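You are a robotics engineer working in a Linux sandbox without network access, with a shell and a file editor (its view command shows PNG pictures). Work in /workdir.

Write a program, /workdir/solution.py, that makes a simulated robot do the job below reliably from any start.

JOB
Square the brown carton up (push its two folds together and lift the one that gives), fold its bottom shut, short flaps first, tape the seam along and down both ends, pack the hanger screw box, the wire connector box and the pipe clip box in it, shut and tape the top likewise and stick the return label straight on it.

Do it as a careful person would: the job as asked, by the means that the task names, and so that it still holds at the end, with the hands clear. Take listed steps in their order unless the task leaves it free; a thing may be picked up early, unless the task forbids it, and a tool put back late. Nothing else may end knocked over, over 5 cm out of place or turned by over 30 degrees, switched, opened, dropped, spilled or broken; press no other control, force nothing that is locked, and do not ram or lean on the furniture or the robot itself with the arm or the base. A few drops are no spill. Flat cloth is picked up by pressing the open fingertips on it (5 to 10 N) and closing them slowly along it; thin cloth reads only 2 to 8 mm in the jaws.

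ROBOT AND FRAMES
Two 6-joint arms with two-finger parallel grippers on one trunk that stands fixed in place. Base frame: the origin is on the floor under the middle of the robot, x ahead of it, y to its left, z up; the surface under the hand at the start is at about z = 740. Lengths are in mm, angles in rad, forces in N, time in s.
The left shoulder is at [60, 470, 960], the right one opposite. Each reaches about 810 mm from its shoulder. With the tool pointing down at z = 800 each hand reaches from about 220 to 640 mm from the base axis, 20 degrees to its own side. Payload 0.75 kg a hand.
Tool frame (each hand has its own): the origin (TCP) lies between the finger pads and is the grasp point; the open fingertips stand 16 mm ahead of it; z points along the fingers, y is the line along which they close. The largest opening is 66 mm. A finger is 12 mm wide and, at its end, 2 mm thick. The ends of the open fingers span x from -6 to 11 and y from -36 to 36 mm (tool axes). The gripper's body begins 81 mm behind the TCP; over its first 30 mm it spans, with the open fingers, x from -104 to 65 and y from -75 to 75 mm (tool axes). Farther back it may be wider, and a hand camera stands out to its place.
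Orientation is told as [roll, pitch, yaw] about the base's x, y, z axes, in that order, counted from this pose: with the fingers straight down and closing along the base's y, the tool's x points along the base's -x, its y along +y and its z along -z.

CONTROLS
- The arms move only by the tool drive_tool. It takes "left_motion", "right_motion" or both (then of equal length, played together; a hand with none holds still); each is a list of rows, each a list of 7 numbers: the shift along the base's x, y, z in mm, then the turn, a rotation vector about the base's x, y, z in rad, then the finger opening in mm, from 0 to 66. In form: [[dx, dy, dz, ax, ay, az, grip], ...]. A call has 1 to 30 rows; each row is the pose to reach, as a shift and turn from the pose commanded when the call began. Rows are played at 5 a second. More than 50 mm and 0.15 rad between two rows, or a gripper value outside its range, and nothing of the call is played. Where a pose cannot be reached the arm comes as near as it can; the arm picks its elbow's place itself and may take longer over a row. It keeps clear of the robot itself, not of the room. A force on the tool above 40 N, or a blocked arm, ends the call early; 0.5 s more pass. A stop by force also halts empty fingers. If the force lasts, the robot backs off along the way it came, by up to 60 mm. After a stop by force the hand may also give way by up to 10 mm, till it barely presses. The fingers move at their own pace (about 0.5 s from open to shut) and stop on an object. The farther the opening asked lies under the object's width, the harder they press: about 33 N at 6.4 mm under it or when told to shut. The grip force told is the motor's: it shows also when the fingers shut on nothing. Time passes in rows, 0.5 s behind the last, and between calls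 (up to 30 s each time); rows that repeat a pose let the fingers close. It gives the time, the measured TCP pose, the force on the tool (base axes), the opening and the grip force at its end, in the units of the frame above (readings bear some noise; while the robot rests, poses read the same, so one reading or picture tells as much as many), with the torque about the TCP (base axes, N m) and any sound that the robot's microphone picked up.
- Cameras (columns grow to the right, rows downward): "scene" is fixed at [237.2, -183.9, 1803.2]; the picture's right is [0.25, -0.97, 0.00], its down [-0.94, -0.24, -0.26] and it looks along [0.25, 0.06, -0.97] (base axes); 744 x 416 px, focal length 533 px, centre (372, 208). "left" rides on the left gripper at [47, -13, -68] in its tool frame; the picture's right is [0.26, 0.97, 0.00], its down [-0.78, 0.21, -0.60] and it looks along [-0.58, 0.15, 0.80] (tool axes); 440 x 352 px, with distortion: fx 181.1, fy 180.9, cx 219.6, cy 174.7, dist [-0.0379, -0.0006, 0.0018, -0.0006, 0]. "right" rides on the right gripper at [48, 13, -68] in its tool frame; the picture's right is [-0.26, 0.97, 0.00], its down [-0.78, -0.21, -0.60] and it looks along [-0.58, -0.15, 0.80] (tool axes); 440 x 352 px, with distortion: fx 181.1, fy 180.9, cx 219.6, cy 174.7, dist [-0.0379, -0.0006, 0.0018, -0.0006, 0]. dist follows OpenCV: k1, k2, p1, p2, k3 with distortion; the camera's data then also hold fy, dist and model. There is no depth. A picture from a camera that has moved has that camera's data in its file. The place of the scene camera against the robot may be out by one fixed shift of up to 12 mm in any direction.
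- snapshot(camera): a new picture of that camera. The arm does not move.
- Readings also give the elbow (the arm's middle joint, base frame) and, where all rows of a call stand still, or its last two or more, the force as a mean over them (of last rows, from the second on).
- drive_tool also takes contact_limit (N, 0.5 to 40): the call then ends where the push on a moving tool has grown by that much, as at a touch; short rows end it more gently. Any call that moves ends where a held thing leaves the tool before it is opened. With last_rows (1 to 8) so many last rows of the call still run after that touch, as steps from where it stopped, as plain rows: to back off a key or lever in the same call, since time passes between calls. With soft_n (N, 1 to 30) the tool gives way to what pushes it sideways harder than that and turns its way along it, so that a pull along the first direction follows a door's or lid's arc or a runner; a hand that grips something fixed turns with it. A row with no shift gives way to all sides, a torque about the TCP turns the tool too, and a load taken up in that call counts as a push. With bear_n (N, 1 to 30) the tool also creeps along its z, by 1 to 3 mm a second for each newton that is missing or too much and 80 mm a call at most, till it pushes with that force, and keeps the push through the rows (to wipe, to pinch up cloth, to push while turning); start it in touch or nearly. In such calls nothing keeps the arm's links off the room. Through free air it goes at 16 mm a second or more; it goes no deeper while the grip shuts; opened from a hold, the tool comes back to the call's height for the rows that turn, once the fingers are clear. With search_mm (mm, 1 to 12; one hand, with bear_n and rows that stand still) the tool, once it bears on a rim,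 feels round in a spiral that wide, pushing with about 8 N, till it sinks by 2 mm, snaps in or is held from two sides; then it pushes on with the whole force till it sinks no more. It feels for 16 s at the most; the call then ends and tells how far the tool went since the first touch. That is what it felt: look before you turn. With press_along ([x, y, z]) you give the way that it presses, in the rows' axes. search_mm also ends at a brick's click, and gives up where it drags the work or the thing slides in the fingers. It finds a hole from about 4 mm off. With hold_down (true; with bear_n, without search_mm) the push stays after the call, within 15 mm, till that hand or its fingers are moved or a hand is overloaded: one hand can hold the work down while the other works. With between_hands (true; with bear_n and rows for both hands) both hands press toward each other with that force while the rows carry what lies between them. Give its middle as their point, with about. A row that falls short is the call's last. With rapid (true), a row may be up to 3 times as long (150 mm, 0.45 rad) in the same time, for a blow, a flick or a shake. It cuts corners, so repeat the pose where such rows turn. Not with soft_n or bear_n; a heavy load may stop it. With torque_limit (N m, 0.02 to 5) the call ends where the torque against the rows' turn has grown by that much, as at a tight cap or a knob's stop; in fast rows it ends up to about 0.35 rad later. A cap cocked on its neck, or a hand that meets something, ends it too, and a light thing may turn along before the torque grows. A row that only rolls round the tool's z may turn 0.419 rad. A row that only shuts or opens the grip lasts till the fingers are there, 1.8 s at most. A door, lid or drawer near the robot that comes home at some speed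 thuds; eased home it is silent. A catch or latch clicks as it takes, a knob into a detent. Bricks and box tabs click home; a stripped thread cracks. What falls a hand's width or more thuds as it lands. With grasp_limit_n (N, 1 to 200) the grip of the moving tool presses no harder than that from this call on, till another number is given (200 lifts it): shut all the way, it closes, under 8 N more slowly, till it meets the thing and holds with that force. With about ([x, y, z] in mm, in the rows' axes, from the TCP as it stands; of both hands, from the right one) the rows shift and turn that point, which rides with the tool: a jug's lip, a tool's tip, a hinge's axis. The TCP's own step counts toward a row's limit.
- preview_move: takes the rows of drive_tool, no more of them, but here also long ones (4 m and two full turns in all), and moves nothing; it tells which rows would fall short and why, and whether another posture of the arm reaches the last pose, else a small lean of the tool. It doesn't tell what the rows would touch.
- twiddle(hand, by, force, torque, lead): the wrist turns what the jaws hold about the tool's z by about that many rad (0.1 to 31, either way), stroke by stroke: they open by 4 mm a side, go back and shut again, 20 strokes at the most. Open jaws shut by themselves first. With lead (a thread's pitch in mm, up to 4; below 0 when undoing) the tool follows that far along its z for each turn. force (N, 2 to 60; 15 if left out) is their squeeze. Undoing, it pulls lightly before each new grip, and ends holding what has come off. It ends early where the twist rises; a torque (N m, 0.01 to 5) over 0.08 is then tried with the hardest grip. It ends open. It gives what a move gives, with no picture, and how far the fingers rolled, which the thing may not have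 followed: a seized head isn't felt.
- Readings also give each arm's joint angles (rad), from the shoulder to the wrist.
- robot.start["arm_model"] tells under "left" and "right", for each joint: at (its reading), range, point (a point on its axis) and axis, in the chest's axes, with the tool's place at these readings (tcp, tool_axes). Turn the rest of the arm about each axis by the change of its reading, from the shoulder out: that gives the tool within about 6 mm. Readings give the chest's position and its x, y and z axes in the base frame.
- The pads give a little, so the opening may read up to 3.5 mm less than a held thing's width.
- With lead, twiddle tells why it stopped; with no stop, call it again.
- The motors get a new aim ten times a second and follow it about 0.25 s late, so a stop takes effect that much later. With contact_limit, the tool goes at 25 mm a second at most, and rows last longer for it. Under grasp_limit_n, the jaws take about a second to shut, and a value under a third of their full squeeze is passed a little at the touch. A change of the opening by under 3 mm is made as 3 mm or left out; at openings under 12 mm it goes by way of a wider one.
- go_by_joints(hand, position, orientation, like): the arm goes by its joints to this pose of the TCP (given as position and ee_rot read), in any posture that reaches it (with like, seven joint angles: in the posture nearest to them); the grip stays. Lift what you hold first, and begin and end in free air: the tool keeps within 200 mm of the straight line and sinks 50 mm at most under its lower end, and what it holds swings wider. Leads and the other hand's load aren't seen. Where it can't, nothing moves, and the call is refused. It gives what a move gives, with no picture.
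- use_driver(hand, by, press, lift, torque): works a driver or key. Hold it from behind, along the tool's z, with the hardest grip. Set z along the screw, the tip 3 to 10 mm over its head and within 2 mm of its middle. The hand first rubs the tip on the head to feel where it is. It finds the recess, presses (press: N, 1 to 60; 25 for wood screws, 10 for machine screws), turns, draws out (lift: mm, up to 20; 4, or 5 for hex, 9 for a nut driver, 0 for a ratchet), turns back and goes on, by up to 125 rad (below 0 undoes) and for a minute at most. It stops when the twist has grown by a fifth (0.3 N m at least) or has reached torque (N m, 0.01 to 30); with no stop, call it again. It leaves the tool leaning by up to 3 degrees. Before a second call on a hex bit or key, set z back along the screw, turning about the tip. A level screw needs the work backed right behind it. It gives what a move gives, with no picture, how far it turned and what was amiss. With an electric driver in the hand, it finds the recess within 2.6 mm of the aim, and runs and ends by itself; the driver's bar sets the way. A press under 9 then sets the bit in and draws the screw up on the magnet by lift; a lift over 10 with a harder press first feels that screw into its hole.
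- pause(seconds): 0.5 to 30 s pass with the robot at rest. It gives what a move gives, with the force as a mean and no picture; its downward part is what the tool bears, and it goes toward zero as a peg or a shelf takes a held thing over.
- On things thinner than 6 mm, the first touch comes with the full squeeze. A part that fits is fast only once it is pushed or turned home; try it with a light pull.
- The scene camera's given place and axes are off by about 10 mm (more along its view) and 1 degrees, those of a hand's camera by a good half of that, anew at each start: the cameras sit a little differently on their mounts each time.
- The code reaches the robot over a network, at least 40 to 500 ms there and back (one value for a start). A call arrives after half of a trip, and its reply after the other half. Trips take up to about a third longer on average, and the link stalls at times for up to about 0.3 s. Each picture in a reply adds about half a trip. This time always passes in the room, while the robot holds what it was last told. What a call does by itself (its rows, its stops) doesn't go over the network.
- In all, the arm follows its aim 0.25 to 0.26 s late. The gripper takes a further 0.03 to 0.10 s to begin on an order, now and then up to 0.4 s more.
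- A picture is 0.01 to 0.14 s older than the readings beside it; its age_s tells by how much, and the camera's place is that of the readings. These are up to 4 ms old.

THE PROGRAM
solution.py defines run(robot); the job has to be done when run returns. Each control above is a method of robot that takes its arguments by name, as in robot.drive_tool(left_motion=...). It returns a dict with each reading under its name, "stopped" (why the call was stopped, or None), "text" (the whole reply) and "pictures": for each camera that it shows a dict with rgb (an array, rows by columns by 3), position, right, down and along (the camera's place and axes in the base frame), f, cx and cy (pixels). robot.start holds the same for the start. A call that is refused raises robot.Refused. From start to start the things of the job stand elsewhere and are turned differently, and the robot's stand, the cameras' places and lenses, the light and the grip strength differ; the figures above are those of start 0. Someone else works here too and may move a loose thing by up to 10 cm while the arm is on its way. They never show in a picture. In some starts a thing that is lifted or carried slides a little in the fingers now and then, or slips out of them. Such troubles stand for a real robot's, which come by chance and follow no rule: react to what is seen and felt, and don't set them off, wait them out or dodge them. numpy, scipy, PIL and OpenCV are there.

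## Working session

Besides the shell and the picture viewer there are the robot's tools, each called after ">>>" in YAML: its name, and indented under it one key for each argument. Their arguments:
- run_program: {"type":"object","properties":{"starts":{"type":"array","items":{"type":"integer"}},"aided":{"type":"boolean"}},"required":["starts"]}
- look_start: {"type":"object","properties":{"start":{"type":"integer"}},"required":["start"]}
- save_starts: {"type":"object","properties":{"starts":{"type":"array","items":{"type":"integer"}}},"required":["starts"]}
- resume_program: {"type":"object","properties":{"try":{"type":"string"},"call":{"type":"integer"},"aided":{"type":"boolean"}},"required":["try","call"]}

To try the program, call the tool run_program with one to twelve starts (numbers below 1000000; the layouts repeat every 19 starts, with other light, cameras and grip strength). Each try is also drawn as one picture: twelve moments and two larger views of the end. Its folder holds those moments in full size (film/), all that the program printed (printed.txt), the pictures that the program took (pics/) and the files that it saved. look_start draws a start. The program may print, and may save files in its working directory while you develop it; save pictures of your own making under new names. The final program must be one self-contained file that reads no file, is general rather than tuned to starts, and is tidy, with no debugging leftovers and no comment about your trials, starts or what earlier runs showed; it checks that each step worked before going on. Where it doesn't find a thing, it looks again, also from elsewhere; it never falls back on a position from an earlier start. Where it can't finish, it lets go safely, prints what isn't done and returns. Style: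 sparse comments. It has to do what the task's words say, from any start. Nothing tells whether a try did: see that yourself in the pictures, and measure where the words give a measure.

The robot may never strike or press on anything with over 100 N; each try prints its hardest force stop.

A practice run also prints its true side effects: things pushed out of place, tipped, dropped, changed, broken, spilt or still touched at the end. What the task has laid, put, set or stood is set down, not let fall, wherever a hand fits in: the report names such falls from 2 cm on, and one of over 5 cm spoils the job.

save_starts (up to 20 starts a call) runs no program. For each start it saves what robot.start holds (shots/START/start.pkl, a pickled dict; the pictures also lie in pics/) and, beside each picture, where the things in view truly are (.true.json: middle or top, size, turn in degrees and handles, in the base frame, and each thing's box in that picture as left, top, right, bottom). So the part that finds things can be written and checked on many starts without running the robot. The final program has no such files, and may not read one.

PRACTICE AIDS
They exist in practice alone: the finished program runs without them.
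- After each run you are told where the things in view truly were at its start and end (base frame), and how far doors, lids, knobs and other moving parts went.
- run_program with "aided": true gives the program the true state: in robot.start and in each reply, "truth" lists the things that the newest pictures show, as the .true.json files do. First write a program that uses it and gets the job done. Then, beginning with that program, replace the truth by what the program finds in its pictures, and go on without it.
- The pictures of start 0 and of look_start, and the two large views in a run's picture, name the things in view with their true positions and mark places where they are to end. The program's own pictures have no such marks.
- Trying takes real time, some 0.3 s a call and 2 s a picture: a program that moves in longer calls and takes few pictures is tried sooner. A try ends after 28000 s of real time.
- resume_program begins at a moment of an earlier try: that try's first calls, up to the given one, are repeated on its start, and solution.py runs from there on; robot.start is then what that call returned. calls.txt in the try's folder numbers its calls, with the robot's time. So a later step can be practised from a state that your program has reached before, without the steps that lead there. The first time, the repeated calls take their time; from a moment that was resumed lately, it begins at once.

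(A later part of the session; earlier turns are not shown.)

View /workdir/v/a.png

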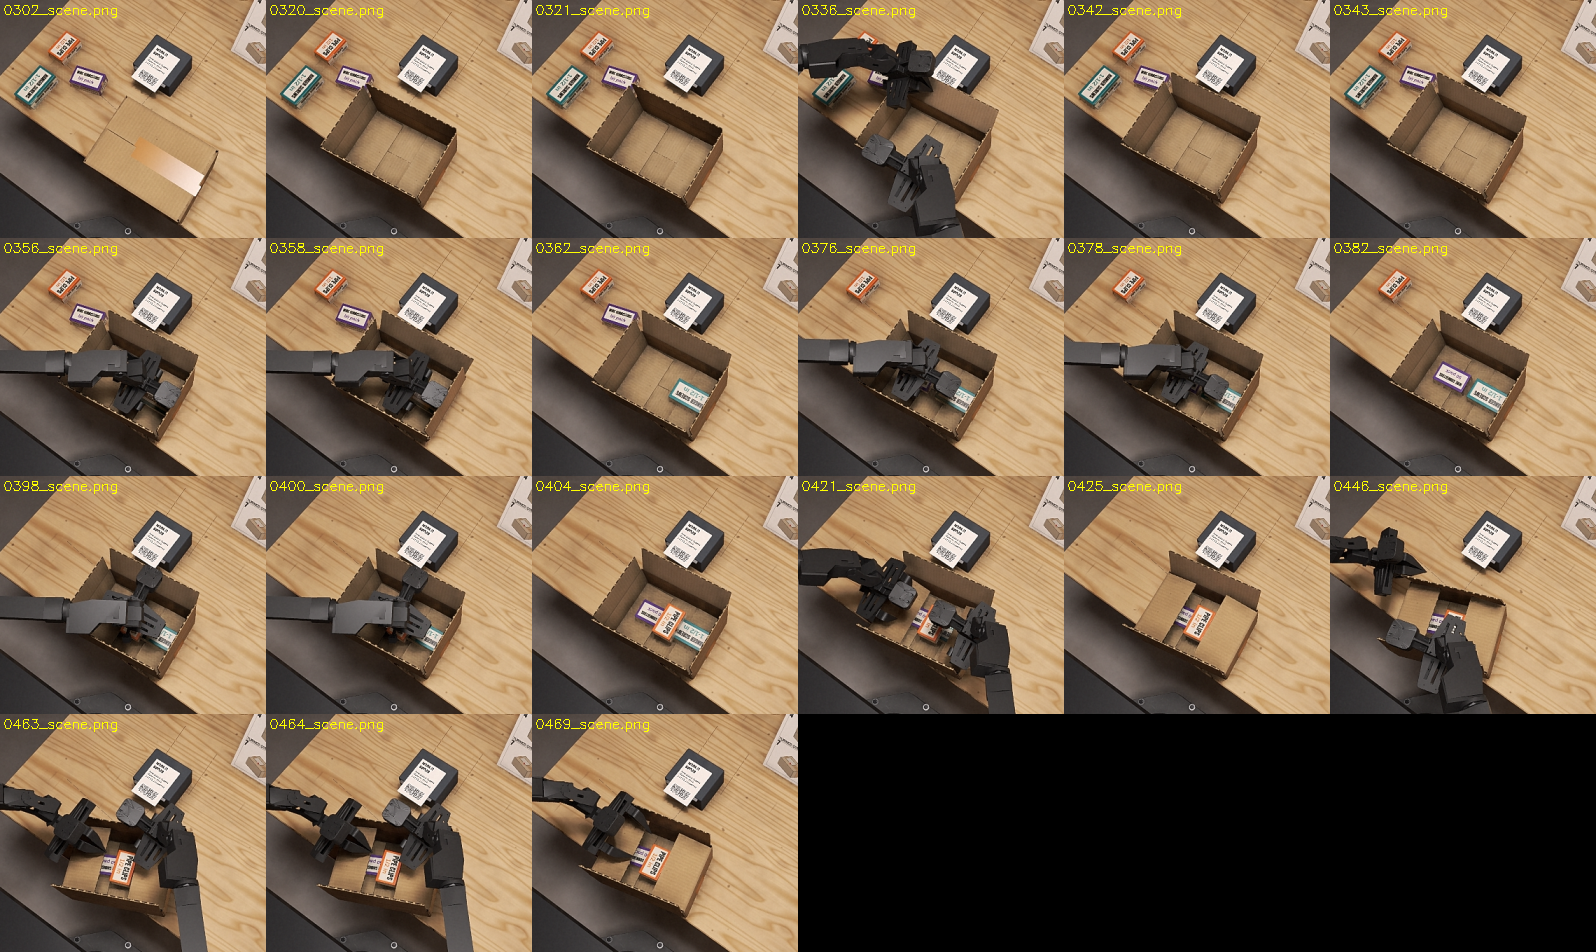

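```bash
cd /workdir && ls && wc -l src/*.py *.py && cat src/a_base.py src/b_world.py
```

```text
__pycache__
aid.py
aided.py
cfg.py
dev.py
last.sh
lg.sh
lib.py
lk.py
maps.py
mont.py
old
pics
runs
shots
solution.py
src
start0
t1.py
tplan.py
v
  268 src/a_base.py
  107 src/b_world.py
    2 src/c_eyes.py
  558 src/d_steps.py
  134 aid.py
   57 aided.py
    5 cfg.py
   57 dev.py
  152 lib.py
   15 lk.py
   17 maps.py
   14 mont.py
    3 solution.py
    8 t1.py
   22 tplan.py
 1419 total
"""Erect, tape, pack, shut and label a carton with two arms (mm, degrees, N)."""
import itertools

import cv2
import numpy as np

X, Y, Z = np.eye(3)
HANDS = ('left', 'right')
SIDE = {'left': 1, 'right': -1}
DOWN = np.diag([-1., 1, -1])
TABLE = 740.
TIP, WRIST = 16., 199.7
UPPER, FORE, CRANK = np.hypot(300, 60), 300., np.arctan2(60, 300)
RANGE = np.array([[-3.05, 3.05], [-1.81, 1.22], [.04, 3.1], [-3.05, 3.05], [.1, 2.19], [-3.05, 3.05]])
SHOULDER = {h: np.array([60., 470 * SIDE[h], 960]) for h in HANDS}


class Failed(Exception):
    """A step that did not work out."""


# ---------------------------------------------------------------- geometry

def vec(*a):
    return np.array(a, float)


def norm(v):
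    return float(np.linalg.norm(v))


def unit(v):
    return v / np.linalg.norm(v)


def sin(a):
    return np.sin(np.radians(a))


def cos(a):
    return np.cos(np.radians(a))


def wrap(a, period=360):
    return (a + period / 2) % period - period / 2


def heading(a):
    return vec(cos(a), sin(a), 0)


def azimuth(v):
    return np.degrees(np.arctan2(v[1], v[0]))


def level(p, z):
    return vec(p[0], p[1], z)


def rotation(v):
    return cv2.Rodrigues(np.array(v, float))[0]


def turn(axis, a):
    return rotation(axis * np.radians(a))


def rotvec(R):
    v = vec(R[2, 1] - R[1, 2], R[0, 2] - R[2, 0], R[1, 0] - R[0, 1]) / 2
    s, c = norm(v), (np.trace(R) - 1) / 2
    return v * np.arctan2(s, c) / s if s > 1e-9 else cv2.Rodrigues(R)[0].ravel()


def aim(az, tilt, roll=0):
    """Tool that points down, swung up by tilt toward az; at roll 0 its camera is underneath."""
    return turn(Z, az) @ turn(-Y, tilt) @ DOWN @ turn(Z, roll)


def tip_at(p, R):
    return p - TIP * R[:, 2], R


def joints(hand, p, R):
    """Joint angles for a tool pose; a pose too far away gets the stretched arm."""
    w = p - WRIST * R[:, 2] - SHOULDER[hand]
    d = np.clip(norm(w), 30, UPPER + FORE - .01)
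    waist, rise = np.arctan2(w[1], w[0]), np.arctan2(norm(w[:2]), w[2])
    upper = rise - np.arccos((d * d + UPPER ** 2 - FORE ** 2) / (2 * d * UPPER)) - CRANK
    fore = rise + np.arccos((d * d + FORE ** 2 - UPPER ** 2) / (2 * d * FORE))
    M = (rotation(Z * waist) @ rotation(Y * fore)).T @ R
    return vec(waist, upper, fore - upper, np.arctan2(M[1, 2], M[0, 2]),
               np.arccos(np.clip(M[2, 2], -1, 1)), np.arctan2(M[2, 1], -M[2, 0]))


def tool_pose(hand, q):
    p, R = SHOULDER[hand], np.eye(3)
    links = (0 * Z, vec(60, 0, 300), FORE * Z, 0 * Z, 0 * Z, WRIST * Z)
    for axis, link, a in zip((Z, Y, Y, Z, Y, Z), links, q):
        R = R @ rotation(axis * a)
        p = p + R @ link
    return p, R


def stretch(hand, p, R):
    return norm(p - WRIST * R[:, 2] - SHOULDER[hand])


def reaches(hand, p, R, limit=592):
    q = joints(hand, p, R)
    return stretch(hand, p, R) < limit and np.all(q > RANGE[:, 0] + .06) and np.all(q < RANGE[:, 1] - .06)


def within_reach(hand, p, R, limit=596):
    """The pose, drawn level toward the shoulder as far as the arm needs."""
    w = p - WRIST * R[:, 2] - SHOULDER[hand]
    over = norm(w[:2]) - np.sqrt(max(limit ** 2 - w[2] ** 2, 0))
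    return p - max(over, 0) * unit(level(w, 0)), R


def blend(a, b, t):
    return a[0] + t * (b[0] - a[0]), rotation(t * rotvec(b[1] @ a[1].T)) @ a[1]


def row_count(a, b, step, swing):
    return max(1, int(np.ceil(max(norm(b[0] - a[0]) / step, norm(rotvec(b[1] @ a[1].T)) / swing))))


# ---------------------------------------------------------------- moving

HOME = {h: (vec(290, 470 * SIDE[h], 1090), DOWN) for h in HANDS}


class Arms:
    """Keeps track of the commanded poses and turns poses into rows."""

    def __init__(self, robot):
        self.robot, self.read = robot, robot.start
        self.cmd = {h: self.pose(h) for h in HANDS}
        self.jaws = {h: 66. for h in HANDS}
        self.sounds = []

    def call(self, control, **args):
        reply = getattr(self.robot, control)(**args)
        if 'left_position' in reply:
            self.read = reply
        if reply.get('heard'):
            self.sounds.append(str(reply['heard']))
        return reply

    def snap(self, camera):
        return self.call('snapshot', camera=camera)['pictures'][camera]

    def wait(self, seconds):
        self.call('pause', seconds=seconds)

    def pose(self, hand):
        r, p, y = self.read[hand + '_ee_rot']
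        return vec(*self.read[hand + '_position']), rotation(Z * y) @ rotation(Y * p) @ rotation(X * r) @ DOWN

    def tip(self, hand):
        p, R = self.pose(hand)
        return p + TIP * R[:, 2]

    def opening(self, hand):
        return self.read[hand + '_opening']

    def force(self, hand):
        return vec(*self.read[hand + '_ft_force'])

    def sync(self, *hands):
        for h in hands:
            self.cmd[h] = self.pose(h)

    def play(self, paths, **options):
        """Drive through lists of poses, one a row; False if the robot stopped short."""
        n = max(len(path) for path in paths.values())
        paths = {h: path + path[-1:] * (n - len(path)) for h, path in paths.items()}
        for i in range(0, n, 30):
            part = {h: path[i:i + 30] for h, path in paths.items()}
            rows = {h + '_motion': [[*map(float, p - self.cmd[h][0]), *map(float, rotvec(R @ self.cmd[h][1].T)),
                                     float(self.jaws[h])] for p, R in part[h]] for h in part}
            reply = self.call('drive_tool', **rows, **options)
            if reply['stopped'] or any('out of reach' in key for key in reply):
                self.sync(*part)
                return False
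            for h in part:
                p, R = part[h][-1]
                if 'bear_n' in options and 'between_hands' not in options:
                    d = unit(vec(*options.get('press_along', R[:, 2])))
                    p = p + d * ((self.pose(h)[0] - p) @ d)
                self.cmd[h] = p, R
        return True

    def go(self, ways, step=35, swing=.12, rest=0, **options):
        """Straight lines through the given poses of each hand, in step with each other."""
        ways = {h: [self.cmd[h]] + (way if isinstance(way, list) else [way]) for h, way in ways.items()}
        paths = {h: [] for h in ways}
        for k in range(1, max(len(way) for way in ways.values())):
            legs = {h: (way[min(k - 1, len(way) - 1)], way[min(k, len(way) - 1)]) for h, way in ways.items()}
            n = max(row_count(*leg, step, swing) for leg in legs.values())
            for h, leg in legs.items():
                paths[h] += [blend(*leg, j / n) for j in range(1, n + 1)]
        return self.play({h: path + path[-1:] * rest for h, path in paths.items()}, **options)

    def shift(self, hand, by, **options):
        p, R = self.cmd[hand]
        return self.go({hand: within_reach(hand, p + by, R)}, **options)

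    def travel(self, ways, pace=1.):
        """Through free air, evenly in the joints, so that no joint runs into its stop."""
        paths = {}
        for h, way in ways.items():
            paths[h], a = [], joints(h, *self.cmd[h])
            for goal in way if isinstance(way, list) else [way]:
                b = joints(h, *within_reach(h, *goal))
                fine = [tool_pose(h, a + t * (b - a)) for t in np.linspace(0, 1, 13)]
                n = max(row_count(u, v, pace * 45 / 12, pace * .135 / 12) for u, v in zip(fine, fine[1:]))
                paths[h] += [tool_pose(h, a + j / n * (b - a)) for j in range(1, n + 1)]
                a = b
        if not self.go(paths, step=49, swing=.148):
            raise Failed('an arm was stopped on its way')

    def home(self, *hands):
        self.travel({h: HOME[h] for h in hands or HANDS})

    def settle(self, goals, tolerance=2.5, tries=2):
        """Take out the lag of the soft joints."""
        for _ in range(tries):
            off = {h: goal[0] - self.pose(h)[0] for h, goal in goals.items()}
            if max(map(norm, off.values())) < tolerance:
                break
            self.go({h: within_reach(h, self.cmd[h][0] + off[h] * min(1, 30 / (norm(off[h]) + .1)),
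                                     goals[h][1] @ self.pose(h)[1].T @ self.cmd[h][1], 603) for h in goals})

    def land(self, hand, p, R):
        """Come down to a pose from above, allowing for the lag that shows on the way."""
        self.go({hand: within_reach(hand, p + 36 * Z, R)}, step=22)
        for _ in range(2):
            off = p - self.pose(hand)[0]
            if norm(off) > 4:
                self.shift(hand, off, step=12)

    def grip(self, hand, width, force=200, rows=3):
        self.jaws[hand] = width
        self.go({hand: self.cmd[hand]}, rest=rows, grasp_limit_n=force)

    def press(self, hand, force, along=-Z, tries=5, **options):
        """Creep until the tool bears on something with that force."""
        for _ in range(tries):
            before = self.pose(hand)[0]
            self.go({hand: self.cmd[hand]}, rest=9, bear_n=force, press_along=list(map(float, along)), **options)
            if (self.pose(hand)[0] - before) @ along < 2:
                return True
        return False

    def track(self, ways, lead=None, most=.18, **options):
        """Follow poses one call each, leading with the waist by as much as it lags."""
        lead = lead or dict.fromkeys(ways, 0.)
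        for poses in zip(*ways.values()):
            goals = dict(zip(ways, poses))
            swung = {h: within_reach(h, SHOULDER[h] + rotation(Z * lead[h]) @ (p - SHOULDER[h]),
                                     rotation(Z * lead[h]) @ R, 602) for h, (p, R) in goals.items()}
            if not self.go(swung, **options):
                break
            for h, (p, R) in goals.items():
                arm = level(p - SHOULDER[h], 0)
                lead[h] = np.clip(lead[h] + .9 * (p - self.pose(h)[0]) @ np.cross(Z, arm) / (arm @ arm), -most, most)
        return lead
# ---------------------------------------------------------------- the things

LENGTH, WIDTH, WALL, FLAP, CARD = 240., 170., 94., 85., 4.
ON_FLAPS, ON_BOTTOM = TABLE + 135, TABLE + 55
BOXES = {'hanger screw box': (105, 55, 40), 'wire connector box': (85, 52, 40), 'pipe clip box': (80, 50, 36)}
FEEDER, LABEL, GUN = (120, 118, 75), (114, 76), (330, 125, 65)
FAR_LIMIT, ROBOT_FRONT = 690., 200.
# Balls (x, y, z, radius) that wrap the open hand, in its tool frame.
HAND_BALLS = np.array([(0, s * y, z, r) for s in (1, -1) for y, z, r in ((36, 12, 5), (42, -12, 12), (48, -50, 22), (55, -97, 22))]
                      + [(45, 0, -85, 22), (-80, 0, -102, 26), (0, 0, -140, 35), (0, 0, -200, 40)], float)


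class Thing:
    """Something on the table: e points along it, f across it."""

    def __init__(self, c, az, size=None):
        self.c, self.az, self.size = vec(*c), az, size
        self.e, self.f = heading(az), heading(az - 90)

    def at(self, e=0., f=0., z=0.):
        return self.c + e * self.e + f * self.f + z * Z

    def local(self, p):
        return (p - self.c) @ np.stack([self.e, self.f, Z], 1)

    def outline(self):
        return np.array([self.at(i * self.size[0] / 2, j * self.size[1] / 2) for i in np.linspace(-1, 1, 9)
                         for j in np.linspace(-1, 1, 5)])

    def distance(self, p):
        d = self.local(p)
        over = np.stack([abs(d[..., 0]) - self.size[0] / 2, abs(d[..., 1]) - self.size[1] / 2,
                         p[..., 2] - TABLE - self.size[2]], -1)
        return np.linalg.norm(np.maximum(over, 0), axis=-1)


TOP = Thing((0, 0, TABLE), 0, (4000, 4000, 0))


def hand_gap(p, R, things):
    balls = p + HAND_BALLS[:, :3] @ R.T
    return min([(t.distance(balls) - HAND_BALLS[:, 3]).min() for t in things], default=99)


def flap_point(k, flap, radius, angle, along=0., off=5.):
    """On the outer face of an upper flap of the standing carton; angle 90 is shut."""
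    out, half, hinge, side = {'left': (k.e, LENGTH / 2 + 1, 47, k.f), 'right': (-k.e, LENGTH / 2 + 1, 47, k.f),
                              'front': (-k.f, WIDTH / 2 + 1, 51.5, k.e), 'back': (k.f, WIDTH / 2 + 1, 51.5, k.e)}[flap]
    return (k.c + half * out + hinge * Z + along * side + radius * (cos(angle) * Z - sin(angle) * out)
            + off * (cos(angle) * out + sin(angle) * Z))


# What each stage needs round the carton: rectangles (e0, e1, f0, f1) that must be free above a height,
# places (e, f, z) that each wrist must reach, and the least distance of its middle from the table's edge.
STAGES = {
    'square': dict(free=[(-290, 160, -138, 138, 0), (0, 195, -138, 138, 50), (0, 235, -25, 25, 0),
                         (170, 260, -110, 110, 50), (-430, 0, -60, 60, 0)],
                   left=[(295, 0, 895), (370, 0, 830)], right=[(-70, 0, 1060), (-190, 0, 1110), (-450, 0, 900)],
                   margin=62, wish=None),
    'bottom': dict(free=[(-130, 130, -90, 90, 0), (-290, 290, -30, 30, 45)],
                   left=[(218, 83, 1150), (221, -115, 1170), (150, 0, 1110)],
                   right=[(-91, -87, 1180), (-87, 46, 1150), (-497, -164, 930), (-340, 0, 875)],
                   margin=108, wish=(395, -60, 90)),
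    'top': dict(free=[(-130, 130, -90, 90, 0), (-400, 340, -45, 35, 45)],
                left=[(210, 100, 1040), (221, -115, 1090), (24, 0, 975), (0, -24, 1020), (90, 0, 1160)],
                right=[(-91, -87, 1100), (-87, 46, 1070), (-497, -164, 850), (-340, 0, 815)],
                margin=105, wish=(395, 0, 90)),
}


def zone_gaps(centres, az, zones, points):
    """Least distance of points (x, y, top) from the zones, for each carton place."""
    d = points[None, :, :2] - centres[:, None, :2]
    e, f = d @ heading(az)[:2], d @ heading(az - 90)[:2]
    gaps = [np.where(points[:, 2] > TABLE + z, np.maximum(np.maximum(e0 - e, e - e1), np.maximum(f0 - f, f - f1)), 99).min(1)
            for e0, e1, f0, f1, z in zones]
    return np.min(gaps, 0)


def outlines(things):
    return np.array([level(p, TABLE + t.size[2]) for t in things for p in t.outline()])


def plan_place(stage, things, edges, now):
    """The carton's best place for a stage of the job."""
    edge, left_edge = edges
    need = STAGES[stage]
    wish = need['wish'] or (*now.c[:2], now.az)
    centres = np.array([(x, y, 0.) for x in np.arange(330, 560, 5) for y in np.arange(-380, 120, 10)])
    best = None
    for az in range(80, 111, 5) if need['wish'] else [now.az]:
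        cost = .004 * np.sum((centres[:, :2] - wish[:2]) ** 2, 1) + .3 * (az - wish[2]) ** 2
        gap = zone_gaps(centres, az, need['free'], outlines(things))
        cost += .25 * np.maximum(0, 40 - gap) ** 2 + 12 * np.maximum(0, 15 - gap) ** 2
        for h in HANDS:
            for e, f, z in need[h]:
                wrist = centres + e * heading(az) + f * heading(az - 90) + z * Z
                cost += np.maximum(0, np.linalg.norm(wrist - SHOULDER[h], axis=1) - 565) ** 2
        skew = 120 * abs(cos(az))
        cost += .6 * np.maximum(0, edge + need['margin'] + skew - centres[:, 0]) ** 2
        cost += np.maximum(0, ROBOT_FRONT + 150 + skew / 2 - centres[:, 0]) ** 2
        cost += np.maximum(0, centres[:, 0] + 150 + skew - FAR_LIMIT) ** 2
        cost += .5 * np.maximum(0, centres[:, 1] + 265 - left_edge) ** 2
        i = cost.argmin()
        if best is None or cost[i] < best[0]:
            best = cost[i], Thing(centres[i], az)
    return best[1]
```

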